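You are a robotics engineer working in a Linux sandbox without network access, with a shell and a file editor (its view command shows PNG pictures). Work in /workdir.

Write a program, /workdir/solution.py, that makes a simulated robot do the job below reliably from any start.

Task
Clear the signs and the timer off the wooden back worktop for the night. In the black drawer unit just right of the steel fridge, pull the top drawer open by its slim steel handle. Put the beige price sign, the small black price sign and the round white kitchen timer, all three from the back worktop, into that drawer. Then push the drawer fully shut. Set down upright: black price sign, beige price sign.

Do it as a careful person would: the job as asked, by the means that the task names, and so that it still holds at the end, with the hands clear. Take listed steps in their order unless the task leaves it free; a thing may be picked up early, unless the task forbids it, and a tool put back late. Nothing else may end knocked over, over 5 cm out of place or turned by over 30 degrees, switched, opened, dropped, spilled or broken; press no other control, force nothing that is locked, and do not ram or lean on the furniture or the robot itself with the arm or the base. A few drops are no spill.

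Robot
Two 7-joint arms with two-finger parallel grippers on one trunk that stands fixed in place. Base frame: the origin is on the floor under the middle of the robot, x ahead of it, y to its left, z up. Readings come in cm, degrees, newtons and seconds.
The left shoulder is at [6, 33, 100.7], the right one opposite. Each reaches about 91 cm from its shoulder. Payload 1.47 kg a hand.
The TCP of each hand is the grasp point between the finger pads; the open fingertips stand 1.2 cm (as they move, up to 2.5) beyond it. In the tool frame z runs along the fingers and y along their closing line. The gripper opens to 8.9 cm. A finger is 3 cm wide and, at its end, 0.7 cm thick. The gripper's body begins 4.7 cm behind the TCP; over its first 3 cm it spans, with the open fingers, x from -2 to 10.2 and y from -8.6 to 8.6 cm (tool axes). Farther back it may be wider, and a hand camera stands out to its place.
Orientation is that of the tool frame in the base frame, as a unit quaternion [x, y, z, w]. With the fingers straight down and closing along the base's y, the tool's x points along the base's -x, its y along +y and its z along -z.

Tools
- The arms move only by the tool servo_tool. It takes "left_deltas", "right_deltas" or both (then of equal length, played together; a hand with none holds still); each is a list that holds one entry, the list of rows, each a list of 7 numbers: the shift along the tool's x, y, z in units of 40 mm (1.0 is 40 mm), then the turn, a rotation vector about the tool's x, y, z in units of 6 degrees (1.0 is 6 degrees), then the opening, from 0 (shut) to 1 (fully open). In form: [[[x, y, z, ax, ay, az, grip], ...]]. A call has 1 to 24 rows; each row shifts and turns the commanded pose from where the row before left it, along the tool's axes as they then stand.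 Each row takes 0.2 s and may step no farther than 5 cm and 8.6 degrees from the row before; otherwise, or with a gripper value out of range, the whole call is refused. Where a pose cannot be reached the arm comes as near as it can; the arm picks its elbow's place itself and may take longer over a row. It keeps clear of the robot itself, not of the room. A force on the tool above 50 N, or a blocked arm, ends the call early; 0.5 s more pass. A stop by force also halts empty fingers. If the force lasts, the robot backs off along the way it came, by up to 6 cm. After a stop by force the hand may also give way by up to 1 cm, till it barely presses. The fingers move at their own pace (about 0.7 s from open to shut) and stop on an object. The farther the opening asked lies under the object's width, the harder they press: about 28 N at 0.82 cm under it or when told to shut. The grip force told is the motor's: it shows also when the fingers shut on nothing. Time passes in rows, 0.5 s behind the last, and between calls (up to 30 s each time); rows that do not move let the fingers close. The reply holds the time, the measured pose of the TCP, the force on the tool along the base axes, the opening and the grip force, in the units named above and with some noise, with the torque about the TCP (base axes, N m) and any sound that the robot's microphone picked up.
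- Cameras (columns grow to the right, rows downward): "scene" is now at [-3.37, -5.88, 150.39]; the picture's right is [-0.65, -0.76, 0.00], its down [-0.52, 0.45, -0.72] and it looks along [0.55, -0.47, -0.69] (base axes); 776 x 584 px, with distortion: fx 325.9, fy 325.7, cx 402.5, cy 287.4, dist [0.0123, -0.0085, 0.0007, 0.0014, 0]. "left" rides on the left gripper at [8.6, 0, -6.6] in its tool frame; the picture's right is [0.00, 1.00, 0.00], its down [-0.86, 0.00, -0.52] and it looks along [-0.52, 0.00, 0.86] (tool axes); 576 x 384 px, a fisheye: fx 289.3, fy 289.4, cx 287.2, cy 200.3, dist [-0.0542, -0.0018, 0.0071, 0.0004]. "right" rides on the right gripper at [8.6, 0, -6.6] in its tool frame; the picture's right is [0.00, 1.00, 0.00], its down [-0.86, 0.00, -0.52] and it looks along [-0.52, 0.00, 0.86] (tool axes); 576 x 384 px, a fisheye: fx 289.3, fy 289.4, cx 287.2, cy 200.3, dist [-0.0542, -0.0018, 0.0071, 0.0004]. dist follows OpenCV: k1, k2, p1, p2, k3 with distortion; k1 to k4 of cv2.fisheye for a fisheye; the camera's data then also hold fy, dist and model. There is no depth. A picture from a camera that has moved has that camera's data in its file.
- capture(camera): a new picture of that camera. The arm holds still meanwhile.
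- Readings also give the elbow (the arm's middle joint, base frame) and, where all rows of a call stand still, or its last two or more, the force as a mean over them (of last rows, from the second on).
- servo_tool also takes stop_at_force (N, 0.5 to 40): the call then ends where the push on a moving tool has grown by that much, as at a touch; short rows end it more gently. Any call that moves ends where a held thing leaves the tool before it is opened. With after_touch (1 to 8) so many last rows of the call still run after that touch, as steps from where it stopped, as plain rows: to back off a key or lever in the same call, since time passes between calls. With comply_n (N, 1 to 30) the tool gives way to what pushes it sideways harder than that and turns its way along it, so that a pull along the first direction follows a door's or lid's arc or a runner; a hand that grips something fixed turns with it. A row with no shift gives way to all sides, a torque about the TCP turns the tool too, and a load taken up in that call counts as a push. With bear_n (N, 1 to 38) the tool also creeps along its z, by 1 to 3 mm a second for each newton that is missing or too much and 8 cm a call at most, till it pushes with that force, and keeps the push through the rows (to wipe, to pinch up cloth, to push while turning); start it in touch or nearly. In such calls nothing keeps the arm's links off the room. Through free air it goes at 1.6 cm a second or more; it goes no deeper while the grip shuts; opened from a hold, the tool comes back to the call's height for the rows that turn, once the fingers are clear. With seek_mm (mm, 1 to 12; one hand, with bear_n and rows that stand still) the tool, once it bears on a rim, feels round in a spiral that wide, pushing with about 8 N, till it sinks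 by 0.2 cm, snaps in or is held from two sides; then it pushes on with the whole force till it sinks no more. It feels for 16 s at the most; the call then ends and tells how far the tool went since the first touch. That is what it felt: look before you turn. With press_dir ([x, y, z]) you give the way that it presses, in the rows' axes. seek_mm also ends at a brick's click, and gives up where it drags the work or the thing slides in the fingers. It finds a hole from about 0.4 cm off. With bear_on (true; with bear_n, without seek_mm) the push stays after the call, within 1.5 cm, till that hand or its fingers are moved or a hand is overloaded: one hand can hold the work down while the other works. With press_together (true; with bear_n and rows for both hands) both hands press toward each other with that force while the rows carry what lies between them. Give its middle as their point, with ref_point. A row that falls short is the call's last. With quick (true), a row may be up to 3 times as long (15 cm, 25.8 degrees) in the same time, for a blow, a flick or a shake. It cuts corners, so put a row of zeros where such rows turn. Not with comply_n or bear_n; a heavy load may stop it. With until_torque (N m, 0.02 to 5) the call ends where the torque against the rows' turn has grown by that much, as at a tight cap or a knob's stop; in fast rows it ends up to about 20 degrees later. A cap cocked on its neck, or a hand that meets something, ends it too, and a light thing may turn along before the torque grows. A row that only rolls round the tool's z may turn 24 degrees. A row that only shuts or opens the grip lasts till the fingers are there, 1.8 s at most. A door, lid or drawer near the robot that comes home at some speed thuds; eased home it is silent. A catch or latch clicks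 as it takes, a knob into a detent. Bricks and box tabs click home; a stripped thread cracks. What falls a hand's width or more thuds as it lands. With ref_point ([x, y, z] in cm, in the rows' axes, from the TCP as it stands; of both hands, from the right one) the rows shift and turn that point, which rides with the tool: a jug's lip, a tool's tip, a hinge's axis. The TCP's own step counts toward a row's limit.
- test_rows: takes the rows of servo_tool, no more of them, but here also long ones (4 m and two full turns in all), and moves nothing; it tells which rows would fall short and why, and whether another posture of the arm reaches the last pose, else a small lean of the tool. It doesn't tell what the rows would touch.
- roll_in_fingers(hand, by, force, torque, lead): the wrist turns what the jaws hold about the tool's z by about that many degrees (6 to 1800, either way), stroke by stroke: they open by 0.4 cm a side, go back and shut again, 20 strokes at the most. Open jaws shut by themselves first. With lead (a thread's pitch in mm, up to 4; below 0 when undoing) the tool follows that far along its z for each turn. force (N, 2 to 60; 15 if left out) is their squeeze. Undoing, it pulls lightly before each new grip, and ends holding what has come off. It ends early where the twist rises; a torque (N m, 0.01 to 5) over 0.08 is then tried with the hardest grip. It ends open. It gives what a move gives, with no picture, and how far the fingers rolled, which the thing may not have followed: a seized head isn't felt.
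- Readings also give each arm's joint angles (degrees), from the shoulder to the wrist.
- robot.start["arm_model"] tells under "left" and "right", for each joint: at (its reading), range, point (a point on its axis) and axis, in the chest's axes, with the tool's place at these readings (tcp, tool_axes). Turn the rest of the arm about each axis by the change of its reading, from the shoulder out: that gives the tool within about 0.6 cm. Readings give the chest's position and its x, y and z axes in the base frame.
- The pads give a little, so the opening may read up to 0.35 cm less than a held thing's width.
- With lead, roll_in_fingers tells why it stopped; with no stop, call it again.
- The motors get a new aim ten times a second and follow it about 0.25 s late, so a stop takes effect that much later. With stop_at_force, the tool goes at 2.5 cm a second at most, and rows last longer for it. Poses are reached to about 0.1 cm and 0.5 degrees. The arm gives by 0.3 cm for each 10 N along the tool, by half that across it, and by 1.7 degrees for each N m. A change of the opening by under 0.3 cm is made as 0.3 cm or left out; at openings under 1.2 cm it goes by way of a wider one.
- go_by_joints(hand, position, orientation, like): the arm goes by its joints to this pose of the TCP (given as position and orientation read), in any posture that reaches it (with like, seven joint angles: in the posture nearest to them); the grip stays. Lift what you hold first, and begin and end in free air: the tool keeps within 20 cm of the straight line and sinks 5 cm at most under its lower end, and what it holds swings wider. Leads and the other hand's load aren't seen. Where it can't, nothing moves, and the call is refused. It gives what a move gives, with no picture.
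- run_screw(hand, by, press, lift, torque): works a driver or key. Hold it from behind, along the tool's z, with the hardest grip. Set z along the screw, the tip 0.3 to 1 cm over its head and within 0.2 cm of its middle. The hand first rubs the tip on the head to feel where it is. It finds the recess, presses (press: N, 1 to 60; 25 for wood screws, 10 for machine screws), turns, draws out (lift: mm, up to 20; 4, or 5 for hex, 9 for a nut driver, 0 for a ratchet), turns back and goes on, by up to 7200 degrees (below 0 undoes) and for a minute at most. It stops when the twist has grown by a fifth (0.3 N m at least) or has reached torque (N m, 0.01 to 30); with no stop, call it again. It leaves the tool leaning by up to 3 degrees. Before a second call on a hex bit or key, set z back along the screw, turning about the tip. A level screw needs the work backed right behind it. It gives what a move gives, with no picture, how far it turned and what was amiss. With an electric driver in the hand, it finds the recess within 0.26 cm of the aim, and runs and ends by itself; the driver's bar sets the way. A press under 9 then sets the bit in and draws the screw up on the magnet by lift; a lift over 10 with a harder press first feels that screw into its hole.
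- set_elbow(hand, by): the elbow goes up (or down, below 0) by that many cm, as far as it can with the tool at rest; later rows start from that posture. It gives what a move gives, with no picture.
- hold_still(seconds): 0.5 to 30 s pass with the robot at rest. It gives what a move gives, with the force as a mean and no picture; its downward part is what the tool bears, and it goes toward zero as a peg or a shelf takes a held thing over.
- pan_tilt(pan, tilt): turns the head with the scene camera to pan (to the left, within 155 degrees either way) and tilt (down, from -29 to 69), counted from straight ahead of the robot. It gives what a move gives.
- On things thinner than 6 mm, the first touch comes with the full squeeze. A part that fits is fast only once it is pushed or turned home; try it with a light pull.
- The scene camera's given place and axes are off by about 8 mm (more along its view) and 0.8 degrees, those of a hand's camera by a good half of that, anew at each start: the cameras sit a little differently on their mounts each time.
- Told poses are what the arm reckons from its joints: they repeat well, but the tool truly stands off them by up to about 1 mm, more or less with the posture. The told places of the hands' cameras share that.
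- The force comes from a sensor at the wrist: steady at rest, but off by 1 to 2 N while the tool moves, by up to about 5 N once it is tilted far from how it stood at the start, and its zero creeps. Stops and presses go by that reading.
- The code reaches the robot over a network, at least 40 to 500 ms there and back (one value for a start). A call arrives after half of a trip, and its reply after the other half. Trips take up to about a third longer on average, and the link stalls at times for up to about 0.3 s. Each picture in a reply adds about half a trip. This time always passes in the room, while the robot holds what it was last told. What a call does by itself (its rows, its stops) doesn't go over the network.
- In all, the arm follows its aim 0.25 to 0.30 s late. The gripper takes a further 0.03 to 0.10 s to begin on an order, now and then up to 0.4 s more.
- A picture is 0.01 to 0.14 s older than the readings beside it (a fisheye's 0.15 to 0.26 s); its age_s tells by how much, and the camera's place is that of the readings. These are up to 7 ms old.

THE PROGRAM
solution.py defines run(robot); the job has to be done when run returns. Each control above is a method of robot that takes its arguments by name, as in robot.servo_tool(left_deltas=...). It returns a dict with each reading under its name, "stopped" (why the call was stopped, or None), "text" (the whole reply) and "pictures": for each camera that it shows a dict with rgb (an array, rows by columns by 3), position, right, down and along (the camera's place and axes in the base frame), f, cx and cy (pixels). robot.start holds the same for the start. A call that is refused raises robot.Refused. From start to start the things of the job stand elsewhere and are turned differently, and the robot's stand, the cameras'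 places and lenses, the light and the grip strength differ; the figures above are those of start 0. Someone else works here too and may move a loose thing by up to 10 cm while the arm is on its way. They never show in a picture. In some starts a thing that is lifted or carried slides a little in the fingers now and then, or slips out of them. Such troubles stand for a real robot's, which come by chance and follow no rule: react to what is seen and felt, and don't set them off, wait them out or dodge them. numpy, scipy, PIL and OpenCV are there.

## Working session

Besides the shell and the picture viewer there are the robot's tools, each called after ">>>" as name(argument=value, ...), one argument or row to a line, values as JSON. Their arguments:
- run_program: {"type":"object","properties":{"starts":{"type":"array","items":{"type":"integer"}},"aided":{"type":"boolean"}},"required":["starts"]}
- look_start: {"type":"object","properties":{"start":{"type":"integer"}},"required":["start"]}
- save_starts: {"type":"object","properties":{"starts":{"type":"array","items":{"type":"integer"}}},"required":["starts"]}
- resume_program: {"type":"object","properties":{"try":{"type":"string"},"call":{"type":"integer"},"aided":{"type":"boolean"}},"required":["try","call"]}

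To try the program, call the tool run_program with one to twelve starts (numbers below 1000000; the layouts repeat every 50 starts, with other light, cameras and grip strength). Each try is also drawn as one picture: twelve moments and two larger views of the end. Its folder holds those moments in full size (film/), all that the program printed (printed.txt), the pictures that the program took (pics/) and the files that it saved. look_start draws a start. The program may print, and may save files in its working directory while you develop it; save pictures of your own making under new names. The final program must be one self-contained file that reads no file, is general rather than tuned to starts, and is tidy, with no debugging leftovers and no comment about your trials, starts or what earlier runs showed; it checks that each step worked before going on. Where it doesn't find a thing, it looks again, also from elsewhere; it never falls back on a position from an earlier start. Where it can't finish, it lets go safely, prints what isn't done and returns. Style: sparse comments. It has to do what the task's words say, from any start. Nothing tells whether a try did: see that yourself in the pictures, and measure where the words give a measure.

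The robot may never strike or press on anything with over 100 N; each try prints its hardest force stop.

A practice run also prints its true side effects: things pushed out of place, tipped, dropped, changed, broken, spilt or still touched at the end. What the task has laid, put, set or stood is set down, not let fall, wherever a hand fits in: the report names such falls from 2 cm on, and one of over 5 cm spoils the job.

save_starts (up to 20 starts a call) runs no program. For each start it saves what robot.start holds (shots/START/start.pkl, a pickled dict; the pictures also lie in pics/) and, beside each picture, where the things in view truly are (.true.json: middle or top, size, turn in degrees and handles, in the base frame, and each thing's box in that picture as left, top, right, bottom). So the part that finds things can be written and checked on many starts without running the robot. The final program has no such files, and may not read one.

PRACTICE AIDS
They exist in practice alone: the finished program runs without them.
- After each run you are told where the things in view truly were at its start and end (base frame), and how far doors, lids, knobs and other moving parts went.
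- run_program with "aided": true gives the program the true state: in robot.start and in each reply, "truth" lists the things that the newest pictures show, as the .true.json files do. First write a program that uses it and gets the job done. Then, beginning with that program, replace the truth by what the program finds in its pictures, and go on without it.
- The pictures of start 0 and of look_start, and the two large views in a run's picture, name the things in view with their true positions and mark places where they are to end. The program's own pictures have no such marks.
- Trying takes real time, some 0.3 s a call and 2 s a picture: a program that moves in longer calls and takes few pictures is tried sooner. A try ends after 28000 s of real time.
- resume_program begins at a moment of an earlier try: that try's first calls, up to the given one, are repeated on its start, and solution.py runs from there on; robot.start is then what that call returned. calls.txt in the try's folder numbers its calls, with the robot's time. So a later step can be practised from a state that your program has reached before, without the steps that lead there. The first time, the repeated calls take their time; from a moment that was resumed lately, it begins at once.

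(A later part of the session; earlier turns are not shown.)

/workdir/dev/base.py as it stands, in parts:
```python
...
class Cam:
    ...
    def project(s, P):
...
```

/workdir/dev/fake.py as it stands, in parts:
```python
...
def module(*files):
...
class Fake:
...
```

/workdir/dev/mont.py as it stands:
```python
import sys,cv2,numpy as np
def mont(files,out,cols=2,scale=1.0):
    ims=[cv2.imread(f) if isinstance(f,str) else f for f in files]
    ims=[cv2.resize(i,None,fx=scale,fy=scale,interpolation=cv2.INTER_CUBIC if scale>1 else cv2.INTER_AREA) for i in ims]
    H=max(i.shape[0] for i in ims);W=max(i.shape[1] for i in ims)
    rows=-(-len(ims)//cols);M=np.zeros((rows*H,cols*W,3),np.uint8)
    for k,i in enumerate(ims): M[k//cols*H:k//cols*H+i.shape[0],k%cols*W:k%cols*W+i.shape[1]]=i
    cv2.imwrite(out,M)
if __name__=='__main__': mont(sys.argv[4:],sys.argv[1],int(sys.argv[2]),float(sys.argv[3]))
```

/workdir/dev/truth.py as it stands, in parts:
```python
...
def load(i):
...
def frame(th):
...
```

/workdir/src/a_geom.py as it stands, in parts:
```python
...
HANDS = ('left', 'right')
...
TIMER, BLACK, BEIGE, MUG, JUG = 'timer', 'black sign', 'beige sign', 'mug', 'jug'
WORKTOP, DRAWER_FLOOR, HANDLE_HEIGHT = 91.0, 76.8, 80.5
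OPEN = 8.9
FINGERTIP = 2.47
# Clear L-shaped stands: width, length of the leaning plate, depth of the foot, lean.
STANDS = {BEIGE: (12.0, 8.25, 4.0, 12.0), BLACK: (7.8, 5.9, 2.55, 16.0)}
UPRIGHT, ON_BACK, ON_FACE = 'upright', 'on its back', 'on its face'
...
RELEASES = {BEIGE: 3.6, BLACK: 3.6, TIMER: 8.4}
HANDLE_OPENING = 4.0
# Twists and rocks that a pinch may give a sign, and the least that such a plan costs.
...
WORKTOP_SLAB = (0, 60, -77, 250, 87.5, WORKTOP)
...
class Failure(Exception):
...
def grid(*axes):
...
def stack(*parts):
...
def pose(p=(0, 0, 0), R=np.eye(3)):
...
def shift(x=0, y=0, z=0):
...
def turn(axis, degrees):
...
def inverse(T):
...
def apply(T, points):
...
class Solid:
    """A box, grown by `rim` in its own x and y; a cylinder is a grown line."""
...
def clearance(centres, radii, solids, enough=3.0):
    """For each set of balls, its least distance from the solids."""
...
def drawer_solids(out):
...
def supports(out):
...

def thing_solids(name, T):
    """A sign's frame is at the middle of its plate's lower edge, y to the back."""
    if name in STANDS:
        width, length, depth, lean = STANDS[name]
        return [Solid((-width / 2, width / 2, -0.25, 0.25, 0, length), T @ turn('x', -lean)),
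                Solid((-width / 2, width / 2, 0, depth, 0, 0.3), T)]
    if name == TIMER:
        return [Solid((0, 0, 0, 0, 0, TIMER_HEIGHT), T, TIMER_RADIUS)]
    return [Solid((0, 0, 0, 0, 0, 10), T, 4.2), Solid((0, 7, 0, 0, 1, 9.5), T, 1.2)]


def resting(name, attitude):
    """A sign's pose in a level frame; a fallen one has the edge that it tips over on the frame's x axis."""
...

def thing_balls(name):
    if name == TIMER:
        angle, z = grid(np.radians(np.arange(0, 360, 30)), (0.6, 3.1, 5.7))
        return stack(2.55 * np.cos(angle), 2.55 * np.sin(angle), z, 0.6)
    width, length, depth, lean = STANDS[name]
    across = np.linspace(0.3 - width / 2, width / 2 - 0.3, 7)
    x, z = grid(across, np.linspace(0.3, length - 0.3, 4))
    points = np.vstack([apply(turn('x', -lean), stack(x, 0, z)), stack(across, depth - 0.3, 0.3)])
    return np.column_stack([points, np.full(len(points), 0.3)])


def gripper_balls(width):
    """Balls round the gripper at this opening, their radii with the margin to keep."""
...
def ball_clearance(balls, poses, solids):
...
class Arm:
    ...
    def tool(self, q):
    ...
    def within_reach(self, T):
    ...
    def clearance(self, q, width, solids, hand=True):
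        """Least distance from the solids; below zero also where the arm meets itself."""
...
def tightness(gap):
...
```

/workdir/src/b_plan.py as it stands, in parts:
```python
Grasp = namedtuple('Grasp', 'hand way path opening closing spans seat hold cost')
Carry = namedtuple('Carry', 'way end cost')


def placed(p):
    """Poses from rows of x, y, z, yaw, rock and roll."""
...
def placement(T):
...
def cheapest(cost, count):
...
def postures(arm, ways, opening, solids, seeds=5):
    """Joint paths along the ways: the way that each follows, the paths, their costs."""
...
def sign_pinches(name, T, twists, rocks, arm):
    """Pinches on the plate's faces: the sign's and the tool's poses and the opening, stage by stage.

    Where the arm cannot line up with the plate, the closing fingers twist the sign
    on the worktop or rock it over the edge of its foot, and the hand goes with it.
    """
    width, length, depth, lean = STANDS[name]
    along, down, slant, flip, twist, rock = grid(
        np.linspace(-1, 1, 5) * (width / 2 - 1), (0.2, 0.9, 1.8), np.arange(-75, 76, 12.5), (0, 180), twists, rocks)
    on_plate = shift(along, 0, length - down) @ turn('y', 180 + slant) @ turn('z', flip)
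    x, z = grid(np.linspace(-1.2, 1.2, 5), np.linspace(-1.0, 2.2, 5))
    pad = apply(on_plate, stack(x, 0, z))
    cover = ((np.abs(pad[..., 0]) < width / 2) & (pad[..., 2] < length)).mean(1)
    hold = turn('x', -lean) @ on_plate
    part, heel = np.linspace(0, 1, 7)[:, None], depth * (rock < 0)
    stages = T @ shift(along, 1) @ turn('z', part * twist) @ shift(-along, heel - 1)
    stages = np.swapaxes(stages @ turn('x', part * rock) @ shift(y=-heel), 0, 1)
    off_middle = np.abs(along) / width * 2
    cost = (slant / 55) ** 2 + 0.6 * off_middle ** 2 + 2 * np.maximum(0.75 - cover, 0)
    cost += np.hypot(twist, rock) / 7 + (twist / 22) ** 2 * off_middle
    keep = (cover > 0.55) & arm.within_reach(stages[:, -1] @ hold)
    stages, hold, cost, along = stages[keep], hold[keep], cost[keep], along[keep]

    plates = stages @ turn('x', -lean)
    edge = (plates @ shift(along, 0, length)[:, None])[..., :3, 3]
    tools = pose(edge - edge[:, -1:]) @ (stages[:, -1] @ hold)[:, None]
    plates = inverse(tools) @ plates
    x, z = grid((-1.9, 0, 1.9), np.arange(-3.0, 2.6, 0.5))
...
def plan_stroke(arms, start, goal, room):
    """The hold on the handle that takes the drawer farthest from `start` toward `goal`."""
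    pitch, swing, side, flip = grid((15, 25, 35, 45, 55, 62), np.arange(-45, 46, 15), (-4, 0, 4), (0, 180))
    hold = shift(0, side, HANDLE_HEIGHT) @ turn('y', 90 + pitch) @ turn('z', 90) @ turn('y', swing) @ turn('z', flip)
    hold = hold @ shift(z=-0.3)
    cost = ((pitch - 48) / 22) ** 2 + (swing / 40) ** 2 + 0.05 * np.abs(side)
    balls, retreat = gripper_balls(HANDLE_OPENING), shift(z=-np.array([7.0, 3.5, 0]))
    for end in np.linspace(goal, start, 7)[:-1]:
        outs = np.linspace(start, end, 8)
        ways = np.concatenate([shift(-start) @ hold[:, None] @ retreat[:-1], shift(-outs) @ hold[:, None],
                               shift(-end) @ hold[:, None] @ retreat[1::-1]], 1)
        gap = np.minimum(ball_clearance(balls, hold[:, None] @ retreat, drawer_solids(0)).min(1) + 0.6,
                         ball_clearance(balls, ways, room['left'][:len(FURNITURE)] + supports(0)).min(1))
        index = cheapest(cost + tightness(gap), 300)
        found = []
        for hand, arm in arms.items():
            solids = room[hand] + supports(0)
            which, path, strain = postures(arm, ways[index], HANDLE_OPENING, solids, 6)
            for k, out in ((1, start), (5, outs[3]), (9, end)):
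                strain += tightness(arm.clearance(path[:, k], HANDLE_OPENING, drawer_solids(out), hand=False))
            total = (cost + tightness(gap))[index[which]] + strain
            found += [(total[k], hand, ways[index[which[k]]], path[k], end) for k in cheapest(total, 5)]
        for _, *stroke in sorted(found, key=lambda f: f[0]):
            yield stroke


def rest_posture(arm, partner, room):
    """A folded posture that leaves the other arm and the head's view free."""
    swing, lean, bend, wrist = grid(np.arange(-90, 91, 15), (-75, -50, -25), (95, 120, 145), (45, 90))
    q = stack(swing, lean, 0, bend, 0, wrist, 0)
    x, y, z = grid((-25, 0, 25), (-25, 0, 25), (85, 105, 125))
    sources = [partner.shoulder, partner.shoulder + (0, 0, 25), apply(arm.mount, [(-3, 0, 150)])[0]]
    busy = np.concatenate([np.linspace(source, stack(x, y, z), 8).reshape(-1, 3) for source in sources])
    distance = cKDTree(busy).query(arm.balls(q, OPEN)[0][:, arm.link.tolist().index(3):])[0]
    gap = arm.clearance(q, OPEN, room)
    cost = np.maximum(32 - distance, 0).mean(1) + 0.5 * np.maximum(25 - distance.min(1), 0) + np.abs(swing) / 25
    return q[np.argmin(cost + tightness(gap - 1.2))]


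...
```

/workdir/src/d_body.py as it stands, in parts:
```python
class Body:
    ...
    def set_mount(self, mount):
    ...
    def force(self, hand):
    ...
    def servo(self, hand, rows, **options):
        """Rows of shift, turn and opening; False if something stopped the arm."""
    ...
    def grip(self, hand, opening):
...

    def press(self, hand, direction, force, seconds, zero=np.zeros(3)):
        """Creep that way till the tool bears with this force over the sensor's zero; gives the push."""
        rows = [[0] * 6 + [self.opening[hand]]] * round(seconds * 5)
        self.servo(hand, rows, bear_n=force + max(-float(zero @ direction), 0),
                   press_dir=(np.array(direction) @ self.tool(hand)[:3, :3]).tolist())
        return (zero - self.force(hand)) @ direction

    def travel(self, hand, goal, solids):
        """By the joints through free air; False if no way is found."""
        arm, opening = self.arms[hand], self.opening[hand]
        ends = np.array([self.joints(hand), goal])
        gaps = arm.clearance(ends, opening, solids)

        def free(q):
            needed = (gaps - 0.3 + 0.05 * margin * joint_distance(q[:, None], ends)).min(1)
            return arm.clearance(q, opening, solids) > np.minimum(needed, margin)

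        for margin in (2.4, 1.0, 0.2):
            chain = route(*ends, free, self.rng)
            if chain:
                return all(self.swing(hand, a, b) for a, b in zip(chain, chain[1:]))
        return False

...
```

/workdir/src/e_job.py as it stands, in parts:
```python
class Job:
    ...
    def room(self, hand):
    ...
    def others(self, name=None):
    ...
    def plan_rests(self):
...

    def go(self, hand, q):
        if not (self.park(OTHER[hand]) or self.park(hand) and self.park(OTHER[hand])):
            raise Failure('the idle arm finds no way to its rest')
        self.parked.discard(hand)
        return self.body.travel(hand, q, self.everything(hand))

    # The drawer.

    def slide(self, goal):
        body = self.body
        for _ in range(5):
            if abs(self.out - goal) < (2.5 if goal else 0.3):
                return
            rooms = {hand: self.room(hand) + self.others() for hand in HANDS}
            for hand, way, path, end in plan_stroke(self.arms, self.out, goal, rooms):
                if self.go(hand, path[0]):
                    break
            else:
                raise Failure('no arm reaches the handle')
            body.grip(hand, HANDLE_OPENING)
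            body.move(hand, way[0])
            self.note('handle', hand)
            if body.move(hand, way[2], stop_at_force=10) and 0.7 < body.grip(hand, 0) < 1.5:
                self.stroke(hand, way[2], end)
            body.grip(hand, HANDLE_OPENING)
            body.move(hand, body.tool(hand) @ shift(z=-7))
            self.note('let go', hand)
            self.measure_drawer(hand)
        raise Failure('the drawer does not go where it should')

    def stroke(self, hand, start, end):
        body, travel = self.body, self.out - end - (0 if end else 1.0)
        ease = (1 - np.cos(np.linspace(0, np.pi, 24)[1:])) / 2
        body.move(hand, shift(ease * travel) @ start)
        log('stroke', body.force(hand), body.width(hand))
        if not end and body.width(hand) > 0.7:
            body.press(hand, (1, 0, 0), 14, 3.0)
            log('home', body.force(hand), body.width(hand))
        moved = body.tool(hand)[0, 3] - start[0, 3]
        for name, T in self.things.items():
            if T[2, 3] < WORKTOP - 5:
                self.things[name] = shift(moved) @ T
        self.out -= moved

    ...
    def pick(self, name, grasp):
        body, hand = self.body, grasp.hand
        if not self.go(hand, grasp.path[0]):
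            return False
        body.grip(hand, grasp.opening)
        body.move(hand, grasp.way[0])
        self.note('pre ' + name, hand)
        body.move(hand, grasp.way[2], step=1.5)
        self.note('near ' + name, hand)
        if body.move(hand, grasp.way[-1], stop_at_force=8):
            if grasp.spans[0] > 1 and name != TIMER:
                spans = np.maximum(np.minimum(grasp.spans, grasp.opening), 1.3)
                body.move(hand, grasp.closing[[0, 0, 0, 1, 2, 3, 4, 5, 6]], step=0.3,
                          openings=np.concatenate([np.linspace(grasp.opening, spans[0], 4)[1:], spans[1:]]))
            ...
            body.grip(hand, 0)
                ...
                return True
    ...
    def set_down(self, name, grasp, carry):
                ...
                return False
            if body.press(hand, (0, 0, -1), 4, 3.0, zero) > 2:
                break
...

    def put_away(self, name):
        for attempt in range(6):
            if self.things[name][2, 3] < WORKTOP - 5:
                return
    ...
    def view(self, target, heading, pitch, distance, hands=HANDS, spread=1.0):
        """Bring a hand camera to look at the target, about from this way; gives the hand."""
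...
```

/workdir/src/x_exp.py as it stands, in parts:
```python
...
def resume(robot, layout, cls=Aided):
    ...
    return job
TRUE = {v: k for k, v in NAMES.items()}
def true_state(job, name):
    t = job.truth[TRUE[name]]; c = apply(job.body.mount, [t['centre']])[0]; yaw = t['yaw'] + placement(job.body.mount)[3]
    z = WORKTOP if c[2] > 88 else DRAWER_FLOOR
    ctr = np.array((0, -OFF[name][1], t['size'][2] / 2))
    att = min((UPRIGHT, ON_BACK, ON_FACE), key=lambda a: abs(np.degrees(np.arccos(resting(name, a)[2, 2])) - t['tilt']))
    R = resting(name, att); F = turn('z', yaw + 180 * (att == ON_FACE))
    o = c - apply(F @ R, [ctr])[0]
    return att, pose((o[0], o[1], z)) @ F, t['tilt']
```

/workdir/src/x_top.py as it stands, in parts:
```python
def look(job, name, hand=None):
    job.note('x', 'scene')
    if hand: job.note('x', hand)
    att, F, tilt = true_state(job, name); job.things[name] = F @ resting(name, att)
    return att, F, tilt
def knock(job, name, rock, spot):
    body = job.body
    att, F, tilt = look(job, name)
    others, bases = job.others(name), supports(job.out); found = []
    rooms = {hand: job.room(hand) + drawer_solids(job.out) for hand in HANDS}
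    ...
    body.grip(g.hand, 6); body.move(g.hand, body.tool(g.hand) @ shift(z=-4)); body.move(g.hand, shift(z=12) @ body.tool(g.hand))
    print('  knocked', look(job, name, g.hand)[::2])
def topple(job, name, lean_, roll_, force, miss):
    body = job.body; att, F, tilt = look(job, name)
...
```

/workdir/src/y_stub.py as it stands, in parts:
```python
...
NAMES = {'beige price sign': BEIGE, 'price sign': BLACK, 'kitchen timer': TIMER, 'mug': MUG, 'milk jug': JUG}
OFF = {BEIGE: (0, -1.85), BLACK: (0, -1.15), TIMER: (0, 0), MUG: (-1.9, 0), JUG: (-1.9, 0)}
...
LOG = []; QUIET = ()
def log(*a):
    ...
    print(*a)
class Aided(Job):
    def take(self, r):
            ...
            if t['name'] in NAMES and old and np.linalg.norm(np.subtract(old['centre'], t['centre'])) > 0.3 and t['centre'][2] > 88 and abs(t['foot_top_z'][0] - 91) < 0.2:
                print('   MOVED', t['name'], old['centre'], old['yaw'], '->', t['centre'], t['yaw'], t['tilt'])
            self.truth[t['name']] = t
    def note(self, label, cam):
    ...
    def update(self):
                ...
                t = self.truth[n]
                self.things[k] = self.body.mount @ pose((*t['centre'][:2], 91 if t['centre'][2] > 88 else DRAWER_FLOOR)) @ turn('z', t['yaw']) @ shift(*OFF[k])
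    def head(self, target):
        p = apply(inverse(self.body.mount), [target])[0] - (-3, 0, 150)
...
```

```bash
cd /workdir; python3 - <<'E'
p='src/a_geom.py'; s=open(p).read()
s=s.replace('''def thing_balls(name):''','''def attitude_of(name, T):
    """How the thing lies, and the level frame that it lies in."""
    if name not in STANDS:
        return UPRIGHT, T
    attitude = max((UPRIGHT, ON_BACK, ON_FACE), key=lambda a: resting(name, a)[2, :3] @ T[2, :3])
    return attitude, T @ inverse(resting(name, attitude))


def thing_balls(name):''')
s=s.replace("HANDLE_OPENING = 4.0","HANDLE_OPENING = 3.4")
open(p,'w').write(s)

p='src/b_plan.py'; s=open(p).read()
s=s.replace("(width / 2 - 1), (0.2, 0.9, 1.8), np.arange","(width / 2 - 1), np.linspace(0.3, 0.38 * length, 4), np.arange")
s=s.replace("+ 2 * np.maximum(0.75 - cover, 0)\n","+ 2 * np.maximum(0.75 - cover, 0) + 0.8 * (down.max() - down)\n")
s=s.replace("""        gap = np.minimum(ball_clearance(balls, hold[:, None] @ retreat, drawer_solids(0)).min(1) + 0.6,
""","""        gap = np.minimum(ball_clearance(balls, hold[:, None] @ retreat, drawer_solids(0)[:4]).min(1),
""")
s=s.replace('''def rest_posture(''','''def plan_touch(arms, frame, points, rooms, own=()):
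    """The cheapest way to lead the rear edge of the shut fingertips through the points of this frame."""
    lean, slant, roll = grid((-10, 0, 10, 20), np.arange(-45, 46, 15), (0, 90, 180, 270))
    tip = shift(y=np.where(roll % 180, -1.5, -0.7)) @ turn('x', lean) @ turn('y', 180 + slant) @ turn('z', roll)
    ways = frame @ pose(points) @ (tip @ shift(z=-FINGERTIP))[:, None]
    balls, found = gripper_balls(0), []
    cost = (slant / 35) ** 2 + ((lean - 5) / 15) ** 2 + tightness(ball_clearance(balls, ways[:, -2], own) + 0.8)
    for hand, arm in arms.items():
        total = cost + tightness(ball_clearance(balls, ways, rooms[hand]).min(1))
        best = cheapest(np.where(arm.within_reach(ways).all(1), total, np.inf), 40)
        which, path, strain = postures(arm, ways[best], 0, rooms[hand], 3)
        total = total[best[which]] + strain
        found += [Touch(hand, ways[best[which[k]]], path[k], total[k]) for k in cheapest(total, 1)]
    return min(found, key=lambda touch: touch.cost, default=None)


def crest(name, attitude):
    """The highest edge of a fallen sign, in its level frame."""
    return apply(resting(name, attitude), [(0, STANDS[name][2] * (attitude == ON_FACE), 0)])[0]


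def plan_righting(arms, name, attitude, frame, rooms):
    """Bearing on the crest of a fallen sign and drawing it away from the plate tips the sign onto its foot."""
    depth = STANDS[name][2]
    standing = frame @ (shift(y=-depth - 0.5) if attitude == ON_BACK else turn('z', 180))
    if ball_clearance(thing_balls(name), standing[None], rooms['left'])[0] < 0.8:
        return None
    end = (0, -depth - 0.5, -SINK[attitude] * depth)
    points = crest(name, attitude) + (0, 0.9, 0) + np.array([(0, 0, 9), (0, 0, 2), (0, 0, 0), end, (0, end[1] - 1, 9)])
    return plan_touch(arms, frame, points, rooms, thing_solids(name, standing)[:attitude == ON_FACE])


def plan_shove(arms, name, attitude, frame, rooms, places):
    """A drag that brings a fallen sign to the nearest place with room to right it."""
    moves = places - apply(frame, [(0, 2, 0)])[0] * (1, 1, 0) - (0, 0, frame[2, 3])
    body = resting(name, attitude)
    gap = ball_clearance(thing_balls(name), pose(moves) @ frame @ body, rooms['left'])
    for move in moves[cheapest(np.linalg.norm(moves, axis=1) + 3 * tightness(gap - 1.0), 14)]:
        righting = np.linalg.norm(move) > 1.5 and plan_righting(arms, name, attitude, pose(move) @ frame, rooms)
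        if righting and righting.cost < 6:
            move = move @ frame[:3, :3]
            _, length, _, lean = STANDS[name]
            on_crest = attitude == ON_BACK and move[1] > 0
            point = apply(body @ turn('x', -lean), [(0, 0, 0 if on_crest else 0.4 * length)])[0] + (0, 0.9, 0)
            steps = np.array([(0, 0, 11), (0, 0, 2.5), (0, 0, 0), move, move + (0, 0, 11)])
            shove = plan_touch(arms, frame, point + steps, rooms)
            if shove:
                return shove
    return None


def rest_posture(''')
s=s.replace("Carry = namedtuple('Carry', 'way end cost')","Carry = namedtuple('Carry', 'way end cost')\nTouch = namedtuple('Touch', 'hand way path cost')\n# How far its crest has sunk, in foot depths, when a fallen sign tips onto its foot.\nSINK = {ON_BACK: 0.3, ON_FACE: 0.72}")
open(p,'w').write(s)

p='src/e_job.py'; s=open(p).read()
s=s.replace('''    def go(self, hand, q):
        if not''','''    def go(self, hand, q, opening=None):
        if not''')
s=s.replace('''        self.parked.discard(hand)
        return self.body''','''        self.parked.discard(hand)
        if opening is not None and abs(opening - self.body.opening[hand]) > 0.1:
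            self.body.grip(hand, opening)
        return self.body''')
s=s.replace("if self.go(hand, path[0]):","if self.go(hand, path[0], HANDLE_OPENING):").replace("            body.grip(hand, HANDLE_OPENING)\n            body.move(hand, way[0])","            body.move(hand, way[0])")
s=s.replace("""        if not self.go(hand, grasp.path[0]):
            return False
        body.grip(hand, grasp.opening)
""","""        if not self.go(hand, grasp.path[0], grasp.opening):
            return False
""")
s=s.replace('''    def put_away(self, name):''','''    def bear_on(self, touch, force):
        """Set the shut fingertips on the thing; gives the force sensor's zero, or None if they find nothing."""
        body, hand = self.body, touch.hand
        if not self.go(hand, touch.path[0], 0):
            return None
        if body.move(hand, touch.way[0]) and body.move(hand, touch.way[1], stop_at_force=6):
            zero = body.force(hand)
            if body.press(hand, BELOW, force, 3.0, zero) > force / 2:
                return zero
        body.move(hand, touch.way[0])
        return None

    def stand_up(self, name):
        body, (attitude, frame) = self.body, attitude_of(name, self.things[name])
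        rooms = {hand: self.room(hand) + drawer_solids(self.out) + self.others(name) for hand in HANDS}
        for hand in HANDS:
            rooms[hand] += supports(self.out)[:frame[2, 3] < WORKTOP - 5]
        touch = plan_righting(self.arms, name, attitude, frame, rooms)
        if not touch or touch.cost > 7:
            inside = frame[2, 3] < WORKTOP - 5
            x, y = grid(np.arange(11 - self.out, -3, 2.0) if inside else np.arange(7, 24, 3.0), np.arange(-14, 15, 3.5))
            shove = plan_shove(self.arms, name, attitude, frame, rooms, stack(x, y, frame[2, 3]))
            if shove:
                log('shove', shove.hand, shove.cost, (shove.way[3] - shove.way[2])[:3, 3])
                zero = self.bear_on(shove, 6)
                if zero is not None:
                    move = (shove.way[3] - shove.way[2])[:3, 3]
                    body.move(shove.hand, pose(move) @ body.tool(shove.hand), step=0.5, **body.bearing(shove.hand, BELOW, 6, zero))
                    body.move(shove.hand, shift(z=11) @ body.tool(shove.hand))
                    self.things[name] = pose(move) @ self.things[name]
                return
        if not touch:
            raise Failure(f'no way to stand the {name} up')
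        hand, depth = touch.hand, STANDS[name][2]
        log('right', attitude, hand, touch.cost, (inverse(frame) @ touch.way[2])[:3, :3].T.round(1).tolist())
        zero = self.bear_on(touch, 9)
        if zero is not None:
            top = body.tool(hand)[2, 3]
            for _ in range(round(3 * depth) + 3):
                ahead = pose(-0.5 * frame[:3, 1]) @ body.tool(hand)
                if not body.move(hand, ahead, step=0.1, **body.bearing(hand, BELOW, 9, zero)):
                    break
                self.peek(name, hand, frame)
                if top - body.tool(hand)[2, 3] > SINK[attitude] * depth:
                    break
            body.move(hand, pose((0, 0, 10) - frame[:3, 1]) @ body.tool(hand), step=0.5)

    def put_away(self, name):''')
s=s.replace("body.press(hand, (0, 0, -1), 4, 3.0, zero)","body.press(hand, BELOW, 4, 3.0, zero)")
open(p,'w').write(s)

p='src/d_body.py'; s=open(p).read()
a=s.index("    def press("); b=s.index("    def travel(")
s=s[:a]+'''    def bearing(self, hand, direction, force, zero):
        """Options that keep the tool pushing that way with this force over the sensor's zero."""
        return {'bear_n': force + max(-float(zero @ direction), 0),
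                'press_dir': (np.array(direction) @ self.tool(hand)[:3, :3]).tolist()}

    def press(self, hand, direction, force, seconds, zero=np.zeros(3)):
        """Creep that way till the tool bears with this force; gives the push."""
        rows = [[0] * 6 + [self.opening[hand]]] * round(seconds * 5)
        self.servo(hand, rows, **self.bearing(hand, direction, force, zero))
        return (zero - self.force(hand)) @ direction

'''+s[b:]
s=s.replace("""        gaps = arm.clearance(ends, opening, solids)
""","""        gaps = arm.clearance(ends, opening, solids)
        if gaps[1] < -0.3:
            return False
""")
open(p,'w').write(s)
p='src/a_geom.py'; s=open(p).read()
s=s.replace("FINGERTIP = 2.47\n","FINGERTIP = 2.47\nBELOW = np.array([0, 0, -1.0])\n")
open(p,'w').write(s)

p='src/y_stub.py'; s=open(p).read()
s=s.replace('''                self.things[k] = self.body.mount @ pose((*t['centre'][:2], 91 if t['centre'][2] > 88 else DRAWER_FLOOR)) @ turn('z', t['yaw']) @ shift(*OFF[k])
''','''                self.things[k] = true_pose(k, t, self.body.mount)
    def peek(self, name, hand, F):
        if 'peek' in QUIET: return
        self.take(self.body.robot.capture(camera=hand)); t = self.truth[TRUE[name]]; tip = apply(inverse(F) @ self.body.tool(hand), [(0, 0, FINGERTIP)])[0]
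        print('(%.1f %.1f F%.0f t%d)' % (tip[1], tip[2], self.body.force(hand)[2], t['tilt']), end='')
''')
s=s.replace("class Aided(Job):",'''TRUE = {v: k for k, v in NAMES.items()}
def true_pose(name, t, mount):
    c = apply(mount, [t['centre']])[0]; yaw = t['yaw'] + placement(mount)[3]; z = WORKTOP if c[2] > 88 else DRAWER_FLOOR
    if name not in STANDS: return pose((c[0], c[1], z)) @ turn('z', yaw) @ shift(*OFF[name])
    att = min((UPRIGHT, ON_BACK, ON_FACE), key=lambda a: abs(np.degrees(np.arccos(resting(name, a)[2, 2])) - t['tilt']))
    T = turn('z', yaw + 180 * (att == ON_FACE)) @ resting(name, att)
    o = c - apply(T, [(0, -OFF[name][1], t['size'][2] / 2)])[0]
    return pose((o[0], o[1], z)) @ T
class Aided(Job):''')
open(p,'w').write(s)
p='src/x_exp.py'; s=open(p).read(); open(p,'w').write(s[:s.index('TRUE = ')])
p='src/x_top.py'; s=open(p).read()
s='''def look(job, name, hand=None):
    job.note('x', 'scene'); job.update()
    T = job.things[name]
    for h, p in ((job.body.rng.uniform(-50, 50), 62), ):
        hand = job.view(T[:3, 3] + (0, 0, 2), h, p, 28, spread=3)
        if hand: job.note('x', hand)
    job.update()
    return attitude_of(name, job.things[name]) + (job.truth[TRUE[name]]['tilt'],)
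'''+s[s.index('def knock'):s.index('def topple')].replace("att, F, tilt = look(job, name)","F = job.things[name]").replace("    print('  knocked', look(job, name, g.hand)[::2])\n","")+'''
def trial(job, name, rock, spot):
    if attitude_of(name, job.things[name])[0] == UPRIGHT: knock(job, name, rock, spot)
    for k in range(4):
        att, F, tilt = look(job, name); print(' =>', name, att, tilt, placement(F)[:4])
        if att == UPRIGHT: return
        job.stand_up(name)
def run(robot):
    job = resume(robot, 5); D = DRAWER_FLOOR
    try:
        for name, rock, spot in ((BEIGE, -52, (-11, 0, D, 90)), (BEIGE, 35, (-9, 0, D, 90)), (BEIGE, -52, (-11, -8, D, 0)), (BEIGE, 35, (-11, -8, D, 180)),
              (BLACK, -48, (-11, 8, D, 20)), (BLACK, 36, (-11, 8, D, -160)), (BLACK, -48, (-8, 10, D, 90)), (BLACK, -48, (10, -5, WORKTOP, 0)), (BLACK, 36, (10, -5, WORKTOP, 180))):
            trial(job, name, rock, spot)
    except Failure as e: print('FAILURE', e)
    finally:
        pickle.dump(LOG, open('log.pkl', 'wb'))
QUIET = ('pinch', 'guided')
'''
open(p,'w').write(s)
E
sed -i "s/print('   MOVED'/'pinch' in QUIET or print('   MOVED'/" src/y_stub.py
dev/build.sh a_geom.py b_plan.py d_body.py e_job.py y_stub.py x_exp.py x_top.py
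```

```text
1205 /workdir/solution.py
```

>>> resume_program(
  try="012_start5",
  call=65,
  aided=true,
)

```text
start 5: the program crashed; ended at 117 s after 6 calls; force stops 0; side effects: tea time sign tipped; picture: runs/017_start5/film.png
truly, at the start (base frame, cm): top right back counter drawer middle [78.6, 19.0, 78.8], slid to 3.0 (shut 0.0, open 47.5); kitchen timer middle [78.1, 12.1, 92.7], turned 174.0 degrees; price sign middle [64.8, 5.3, 93.9], turned -106.0 degrees; beige price sign middle [73.4, -4.3, 95.0], turned 77.0 degrees; oven door middle [60.1, -36.0, 122.9], turned to 0.0 degrees (shut 0.0, open 88.0)
truly, at the end (base frame, cm): top right back counter drawer middle [53.0, 19.0, 78.8], slid to 28.55 (shut 0.0, open 47.5); kitchen timer middle [78.1, 12.1, 92.7], turned 174.0 degrees; top right back counter drawer inside top [59.6, 19.0, 76.8], turned -90.0 degrees; price sign middle [64.8, 5.3, 93.9], turned -106.0 degrees; beige price sign middle [40.3, 6.9, 77.7], turned 91.0 degrees; oven stop key middle [60.2, -24.3, 153.0], slid to -0.0 (shut 0.0, open 0.2); oven time dial middle [59.1, -24.3, 147.5], turned to 0.0 degrees (shut 0.0, open 180.0); oven start key middle [60.2, -47.7, 153.0], slid to -0.0 (shut 0.0, open 0.2)
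truly, parts that move: top right back counter drawer slides from 0 (shut) to 475 (open) mm: 30 at the start, 30 to 285.5 on the way, 285.5 at the end; oven door turns from 0 (shut) to 88 (open) degrees: 0 at the start, 0 to 0 on the way, 0 at the end; oven stop key slides from 0 (shut) to 2 (open) mm: -0 at the start, -0 to -0 on the way, -0 at the end; oven time dial turns from 0 (shut) to 180 (open) degrees: 0 at the start, 0 to 0 on the way, 0 at the end; oven start key slides from 0 (shut) to 2 (open) mm: -0 at the start, -0 to -0 on the way, -0 at the end
 => beige sign on its back 106 [-12.2 -12.   76.8  91. ]
Traceback (most recent call last):
  File "solution.py", line 1201, in run
    trial(job, name, rock, spot)
    ~~~~~^^^^^^^^^^^^^^^^^^^^^^^
  File "solution.py", line 1195, in trial
    job.stand_up(name)
    ~~~~~~~~~~~~^^^^^^
  File "solution.py", line 985, in stand_up
    rooms[hand] += supports(self.out)[:frame[2, 3] < WORKTOP - 5]
                   ~~~~~~~~~~~~~~~~~~^^^^^^^^^^^^^^^^^^^^^^^^^^^^
TypeError: slice indices must be integers or None or have an __index__ method
```

```bash
cd /workdir; python3 - <<'E'
p='src/e_job.py'; s=open(p).read()
s=s.replace("""        rooms = {hand: self.room(hand) + drawer_solids(self.out) + self.others(name) for hand in HANDS}
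        for hand in HANDS:
            rooms[hand] += supports(self.out)[:frame[2, 3] < WORKTOP - 5]
        touch = plan_righting(self.arms, name, attitude, frame, rooms)
        if not touch or touch.cost > 7:
            inside = frame[2, 3] < WORKTOP - 5
""","""        inside = in_drawer(frame)
        near = drawer_solids(self.out) + self.others(name) + [Solid(WORKTOP_SLAB)] * inside
        rooms = {hand: self.room(hand) + near for hand in HANDS}
        touch = plan_righting(self.arms, name, attitude, frame, rooms)
        if not touch or touch.cost > 7:
""").replace("T[2, 3] < WORKTOP - 5","in_drawer(T)").replace("self.things[name][2, 3] < WORKTOP - 5","in_drawer(self.things[name])")
open(p,'w').write(s)
p='src/a_geom.py'; s=open(p).read()
s=s.replace('''def thing_solids(''','''def in_drawer(T):
    return bool(T[2, 3] < WORKTOP - 5)


def thing_solids(''')
open(p,'w').write(s)
p='src/b_plan.py'; s=open(p).read()
s=s.replace("thing_solids(name, standing)[:attitude == ON_FACE])","thing_solids(name, standing)[:1] * (attitude == ON_FACE))")
open(p,'w').write(s)
E
cat > dev/offfall.py <<'E'
from fake import *
M,g=module('a_geom.py','b_plan.py','d_body.py','e_job.py','y_stub.py')
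rng=np.random.default_rng(0); import collections; C=collections.Counter()
for i in map(int,sys.argv[1:]):
    r=Fake(M,i); j=g['Job'](r); j.body.set_mount(r.mount); j.plan_rests(); j.out=j.wide; res=[]
    for k in range(10):
        name=[M.BEIGE,M.BLACK][k%3==2]; att=[M.ON_BACK,M.ON_FACE][k%2]
        while True:
            F=M.pose((rng.uniform(7-j.out,0),rng.uniform(-18,18),M.DRAWER_FLOOR))@M.turn('z',rng.uniform(-180,180)); T=F@M.resting(name,att)
            if M.ball_clearance(M.thing_balls(name),T[None],M.drawer_solids(j.out))[0]>0 and M.apply(T,[(0,1,3)])[0,0]<-3: break
        near=M.drawer_solids(j.out)+[M.Solid(M.WORKTOP_SLAB)]; rooms={h:j.room(h)+near for h in M.HANDS}; t=time.time()
        a=M.plan_righting(j.arms,name,att,F,rooms); o='R%.0f'%a.cost if a else '-'
        if not a or a.cost>7:
            x,y=M.grid(np.arange(11-j.out,-3,2.),np.arange(-14,15,3.5)); b=M.plan_shove(j.arms,name,att,F,rooms,M.stack(x,y,F[2,3])); o+='S%.0f'%b.cost if b else '-'
            if not b and not a: o+=str((name[:2],att[7:],M.placement(F)[[0,1,3]].round().tolist()))
        res.append(o+'/%.1f'%(time.time()-t)); C[(bool(a) and a.cost<=7, 'S' in o, bool(a))]+=1
    print(i,round(j.wide),' '.join(res),flush=True)
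print(C)
E
cd dev; OMP_NUM_THREADS=1 python3 offfall.py 0 1 2 3 4 5 22 23
```

```text
0 28 R0/0.1 R1/0.1 R0/0.1 R0/0.1 -S7/0.1 R1/0.1 -S0/0.1 -S0/0.1 R0/0.1 --('be', 'face', [-2.0, -10.0, 44.0])/0.2
1 29 -S0/0.2 R2/0.1 R0/0.1 -S0/0.2 R0/0.1 --('bl', 'face', [-1.0, -1.0, 93.0])/0.2 R0/0.1 --('be', 'face', [-1.0, -14.0, 82.0])/0.2 --('bl', 'back', [-3.0, 17.0, 165.0])/0.6 R0/0.1
2 29 R1/0.1 R0/0.0 R0/0.1 -S0/0.1 -S0/0.1 -S1/0.2 R3/0.0 R2/0.0 R0/0.1 -S0/0.1
3 29 R0/0.1 -S1/0.1 -S1/0.2 R1/0.0 R5/0.0 R4/0.0 -S2/0.1 R2/0.1 R0/0.1 -S0/0.1
4 29 -S0/0.1 --('be', 'face', [-6.0, 10.0, 108.0])/0.2 R1/0.0 R0/0.0 R1/0.1 R2/0.1 --('be', 'back', [-1.0, 0.0, 91.0])/0.2 -S2/0.2 R6/0.0 -S1/0.1
5 29 R0/0.1 --('be', 'face', [-1.0, 7.0, 117.0])/0.1 R3/0.0 R3/0.0 -S0/0.2 R2/0.0 -S1/0.2 -S0/0.2 R0/0.1 R2/0.0
22 23 -S1/0.1 R0/0.0 -S4/0.1 --('be', 'face', [-3.0, 9.0, 69.0])/0.1 --('be', 'back', [-0.0, -8.0, 119.0])/0.1 --('bl', 'face', [-0.0, 12.0, 100.0])/0.2 -S1/0.2 --('be', 'face', [-5.0, 3.0, 84.0])/0.2 R1/0.1 --('be', 'face', [-9.0, -9.0, -124.0])/0.1
23 26 R0/0.1 --('be', 'face', [-12.0, -7.0, -80.0])/0.2 R0/0.1 R2/0.0 R0/0.1 R2/0.0 R0/0.1 -S1/0.1 R1/0.1 R2/0.1
Counter({(np.True_, False, True): 44, (False, True, False): 23, (False, False, False): 13})
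```

```bash
cd /workdir; python3 - <<'E'
p='src/b_plan.py'; s=open(p).read()
s=s.replace("def plan_touch(arms, frame, points, rooms, own=()):","def plan_touch(arms, frame, points, leans, rooms, own=()):").replace("grid((-10, 0, 10, 20), np.arange(-45, 46, 15)","grid(leans, np.arange(-45, 46, 15)")
s=s.replace("((lean - 5) / 15) ** 2 + tight","((lean - np.mean(leans)) / np.ptp(leans) * 2) ** 2 + tight")
s=s.replace("plan_touch(arms, frame, points, rooms, thing_solids","plan_touch(arms, frame, points, (-10, 0, 10, 20), rooms, thing_solids")
s=s.replace("""            steps = np.array([(0, 0, 11), (0, 0, 2.5), (0, 0, 0), move, move + (0, 0, 11)])
            shove = plan_touch(arms, frame, point + steps, rooms)
""","""            steps = np.array([0.5 * move + (0, 0, 11), (0, 0, 2.5), (0, 0, 0), move, move + (0, 0, 11)])
            shove = plan_touch(arms, frame, point + steps, np.arange(-45, 46, 15), rooms)
""")
open(p,'w').write(s)
E
cd dev; OMP_NUM_THREADS=1 python3 offfall.py 0 1 2 3 4 5 22 23 | tail -3; cd ..; dev/build.sh a_geom.py b_plan.py d_body.py e_job.py y_stub.py x_exp.py x_top.py
```

```text
22 23 -S1/0.1 R0/0.0 -S2/0.1 --('be', 'face', [-3.0, 9.0, 69.0])/0.1 --('be', 'back', [-0.0, -8.0, 119.0])/0.1 --('bl', 'face', [-0.0, 12.0, 100.0])/0.2 -S1/0.2 --('be', 'face', [-5.0, 3.0, 84.0])/0.2 R1/0.1 --('be', 'face', [-9.0, -9.0, -124.0])/0.1
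23 26 R0/0.1 --('be', 'face', [-12.0, -7.0, -80.0])/0.2 R0/0.1 R2/0.0 R0/0.1 R2/0.0 R0/0.1 -S0/0.1 R1/0.1 R2/0.0
Counter({(np.True_, False, True): 44, (False, True, False): 25, (False, False, False): 11})
1208 /workdir/solution.py
```

>>> resume_program(
  try="012_start5",
  call=65,
  aided=true,
)

```text
start 5: the program ran to its end; ended at 656 s after 336 calls; force stops 3, the hardest at 70 N; side effects: none; picture: runs/018_start5/film.png
truly, at the start (base frame, cm): top right back counter drawer middle [78.6, 19.0, 78.8], slid to 3.0 (shut 0.0, open 47.5); kitchen timer middle [78.1, 12.1, 92.7], turned 174.0 degrees; price sign middle [64.8, 5.3, 93.9], turned -106.0 degrees; beige price sign middle [73.4, -4.3, 95.0], turned 77.0 degrees; oven door middle [60.1, -36.0, 122.9], turned to 0.0 degrees (shut 0.0, open 88.0)
truly, at the end (base frame, cm): top right back counter drawer middle [47.7, 19.0, 78.8], slid to 33.88 (shut 0.0, open 47.5); kitchen timer middle [78.1, 12.1, 92.7], turned 174.0 degrees; top right back counter drawer inside top [54.2, 19.0, 76.8], turned -90.0 degrees; price sign middle [61.5, 16.4, 93.9], turned 151.0 degrees; beige price sign middle [41.7, 7.8, 80.8], turned 4.0 degrees; dial middle [78.1, 12.1, 95.8], turned to 0.0 degrees (shut 0.0, open 355.0); mug middle [72.0, 37.4, 95.7], turned -70.0 degrees; oven stop key middle [60.2, -24.3, 153.0], slid to -0.0 (shut 0.0, open 0.2); oven time dial middle [59.1, -24.3, 147.5], turned to 0.0 degrees (shut 0.0, open 180.0); oven start key middle [60.2, -47.7, 153.0], slid to -0.0 (shut 0.0, open 0.2); milk jug middle [70.0, 49.4, 96.0], turned -90.0 degrees
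truly, parts that move: top right back counter drawer slides from 0 (shut) to 475 (open) mm: 30 at the start, 30 to 338.8 on the way, 338.8 at the end; oven door turns from 0 (shut) to 88 (open) degrees: 0 at the start, 0 to 0 on the way, 0 at the end; oven stop key slides from 0 (shut) to 2 (open) mm: -0 at the start, -0 to -0 on the way, -0 at the end; oven time dial turns from 0 (shut) to 180 (open) degrees: 0 at the start, 0 to 0 on the way, 0 at the end; oven start key slides from 0 (shut) to 2 (open) mm: -0 at the start, -0 to -0 on the way, -0 at the end; dial turns from 0 (shut) to 355 (open) degrees: 0 at the start, 0 to 0 on the way, 0 at the end; second right back counter drawer slides from 0 (shut) to 475 (open) mm: 0 at the start, 0 to 0 on the way, 0 at the end; right espresso machine brew knob turns from 0 (shut) to 60 (open) degrees: 0 at the start, 0 to 0 on the way, 0 at the end
 => beige sign on its back 106 [-12.2 -12.   76.8  91. ]
right on its back right 0.22044836399396273 [[1.0, 0.0, 0.0], [0.0, -1.0, -0.0], [0.0, -0.0, -1.0]]
(0.9 4.0 F10 t103)(0.3 4.0 F9 t95)(-0.3 4.1 F8 t88)(-0.8 4.0 F8 t81)(-1.4 3.9 F8 t72)(-1.9 3.7 F7 t64)(-2.1 2.3 F2 t0) => beige sign upright 0 [-11.9 -12.4  76.8  91. ]
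no pick
 => beige sign upright 0 [ -3.1 -12.7  76.8  95. ]
 => beige sign on its face 102 [ -10.    -5.5   76.8 -177. ]
right on its face right 0.21756514240403724 [[0.0, -1.0, -0.2], [-1.0, -0.0, -0.0], [0.0, 0.2, -1.0]]
(-0.4 3.9 F8 t96)(-1.0 3.9 F9 t88)(-1.6 3.9 F8 t80)(-2.1 3.8 F7 t72)(-2.3 2.7 F-0 t102)(-2.8 0.8 F-0 t102) => beige sign on its face 102 [  -9.9   -7.4   76.8 -177. ]
right on its face right 0.2081241509637406 [[0.0, -1.0, -0.2], [-1.0, -0.0, -0.0], [0.0, 0.2, -1.0]]
(-0.4 3.9 F8 t96)(-1.1 3.9 F8 t87)(-1.6 3.9 F8 t80)(-2.2 3.7 F7 t71)(-2.4 2.4 F-0 t102)(-2.9 0.5 F-0 t102) => beige sign on its face 102 [  -9.9   -9.4   76.8 -177. ]
right on its face right 0.21193781330872336 [[-0.0, 1.0, 0.2], [1.0, 0.0, 0.0], [0.0, 0.2, -1.0]]
(-0.5 3.9 F8 t95)(-1.1 3.9 F8 t87)(-1.6 3.9 F9 t80)(-2.2 3.7 F8 t71)(-2.4 2.6 F-0 t102)(-2.9 0.6 F-0 t102) => beige sign on its face 102 [  -9.9  -11.4   76.8 -177. ]
right on its face right 0.21187613707702452 [[-0.0, 1.0, 0.2], [1.0, 0.0, 0.0], [0.0, 0.2, -1.0]]
(-0.4 3.9 F8 t94)(-0.9 3.9 F8 t87)(-1.5 3.9 F8 t79)(-2.0 3.8 F8 t71)(-2.2 2.5 F0 t39)(-2.7 0.6 F-0 t0) => beige sign upright 0 [-10.1 -13.   76.8   4. ]
 => black sign upright 0 [-12.5   7.5  76.8  20. ]
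 => black sign on its face 106 [-10.6   7.6  76.8  21. ]
right on its face left 0.9052191008475992 [[0.0, -1.0, -0.2], [-1.0, -0.0, -0.0], [0.0, 0.2, -1.0]]
(-0.5 2.4 F9 t96)(-1.1 2.4 F8 t83)(-1.3 1.7 F0 t47)(-2.0 0.1 F4 t0) => black sign upright 0 [ -11.2    8.9   76.8 -159. ]
 => black sign upright 0 [-7.5 10.3 76.8 88. ]
 => black sign on its back 99 [-9.5  9.9 76.8 69. ]
right on its back right 0.38197804112042055 [[1.0, 0.0, 0.3], [0.0, -1.0, 0.0], [0.3, 0.0, -1.0]]
(0.1 2.9 F8 t91)(-0.5 2.9 F8 t78)(-1.2 2.7 F7 t61)(-1.4 0.3 F2 t0) => black sign upright 0 [-9.9  9.7 76.8 62. ]
 => black sign upright 0 [  5.1  -1.6  91.  151. ]
```

```bash
cd /workdir; python3 - <<'E'
import pickle,cv2,numpy as np,sys
sys.path.insert(0,'dev')
from mont import mont
from scipy.spatial.transform import Rotation as R
np.set_printoptions(precision=1,suppress=True,linewidth=200)
L=pickle.load(open('runs/018_start5/log.pkl','rb'))
ims=[];last=None
for i,e in enumerate(L):
    r=e['reading']; h=e['cam']; d=e['known']['top right back counter drawer']['now']
    if h!='scene' and (i<10 or d!=last):
        p=(e['mount']@np.append(r[h+'_position'],1))[:3]; t=e['known']['beige price sign']
        print(i,e['label'],h,r['time_s'],p,R.from_quat(r[h+'_orientation']).as_matrix()[:,2],r[h+'_grip_width'],d,(e['mount']@np.append(t['centre'],1))[:3],t['tilt'],str(r['stopped'])[:80]); last=d
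    if 3<=i<9: ims.append(cv2.resize(cv2.imdecode(e['pic']['png'],1)[...,::-1],(576,384)))
mont(ims[:6],'/tmp/a.png',3,0.8)
E
```

```text
1 x left 116.9 [-23.3 -14.9  98.6] [ 0.7  0.2 -0.7] 0.0 28.55 [-16.7 -12.1  77.7] 106 None
3 x left 164.3 [-22.  -15.2  94.8] [ 0.7  0.2 -0.7] 0.0 28.55 [-13.7 -12.4  80.8] 0 None
4 pre beige sign right 178.5 [-15.1 -12.4  92. ] [ 0.2 -0.  -1. ] 3.0 28.55 [-13.7 -12.4  80.8] 0 None
5 near beige sign right 180.1 [-14.  -12.4  87.2] [ 0.2  0.  -1. ] 3.0 28.55 [ -4.9 -12.9  80.8] 0 None
6 pinch beige sign right 184.0 [-12.9 -12.3  81.8] [ 0.2  0.  -1. ] 0.0 28.55 [ -4.9 -12.9  80.8] 0 None
8 x right 191.9 [-14.6  -9.7  99.5] [ 0.7 -0.2 -0.7] 3.0 28.55 [ -4.9 -12.9  80.8] 0 None
9 pre beige sign left 209.3 [-8.3 -9.6 94.4] [ 0.4 -0.2 -0.9] 3.0 28.55 [ -4.9 -12.9  80.8] 0 None
21 x left 414.4 [-19.9 -21.5  92.7] [ 0.6  0.5 -0.6] 6.0 28.54 [-10.2 -11.2  80.8] 0 None
26 x left 453.4 [-14.3  17.3  95.1] [ 0.1 -0.6 -0.8] 5.97 33.31 [-14.7 -11.2  80.8] 0 None
38 x right 578.3 [-17.7   8.4  94.8] [ 0.7  0.1 -0.7] 5.97 33.88 [-15.3 -11.2  80.8] 0 None
```

View /tmp/a.png

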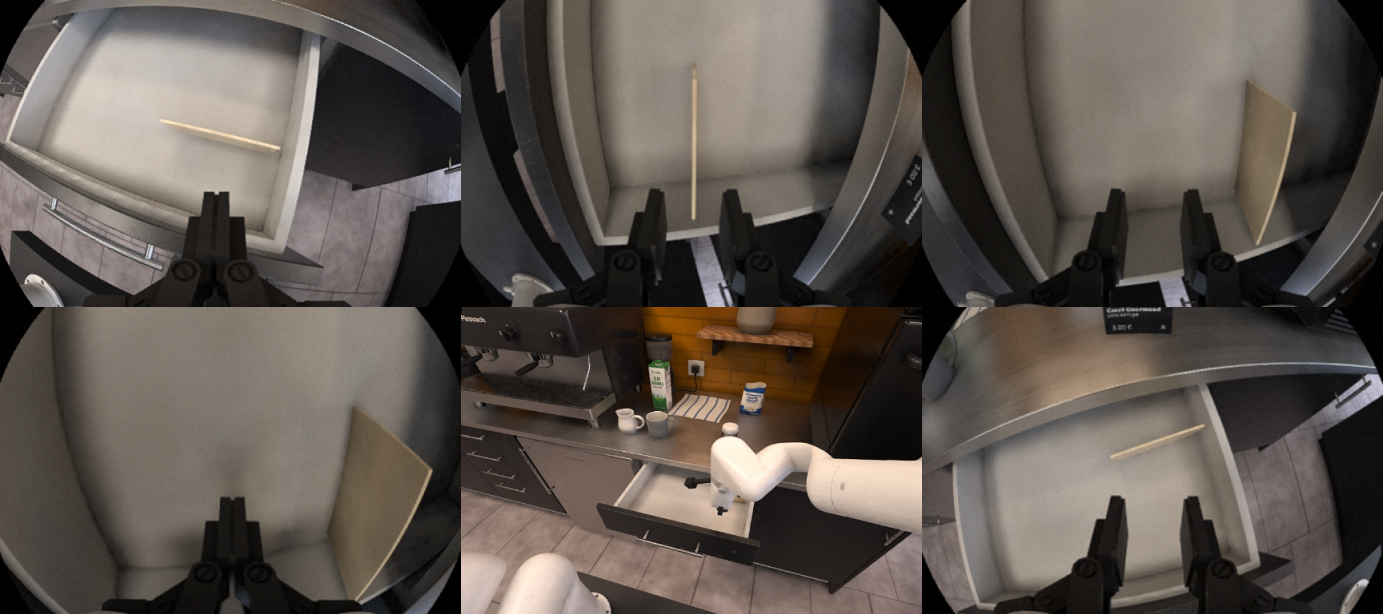

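```bash
cd /workdir; python3 - <<'E'
import pickle,cv2,numpy as np,sys
sys.path.insert(0,'dev')
from mont import mont
from base import Cam
L=pickle.load(open('runs/018_start5/log.pkl','rb'))
ims=[]
for i,e in enumerate(L):
    if e['label']!='x' or e['cam']=='scene': continue
    d=dict(e['pic']); d['rgb']=cv2.imdecode(d['png'],1); c=Cam(d)
    for n in ('beige price sign','price sign'):
        t=e['known'][n]
        if t['tilt']>50:
            u,v=c.project(np.array(t['centre'])).round().astype(int)
            im=cv2.getRectSubPix(d['rgb'],(200,170),(float(u),float(v)))[...,::-1].copy(); im=cv2.resize(im,None,fx=2,fy=2,interpolation=cv2.INTER_CUBIC); cv2.putText(im,'%d t%d'%(i,t['tilt']),(5,15),0,.6,(0,0,255),2); ims.append(im)
mont(ims[:8],'/tmp/a.png',4,0.85)
E
```

```text
(no output)
```

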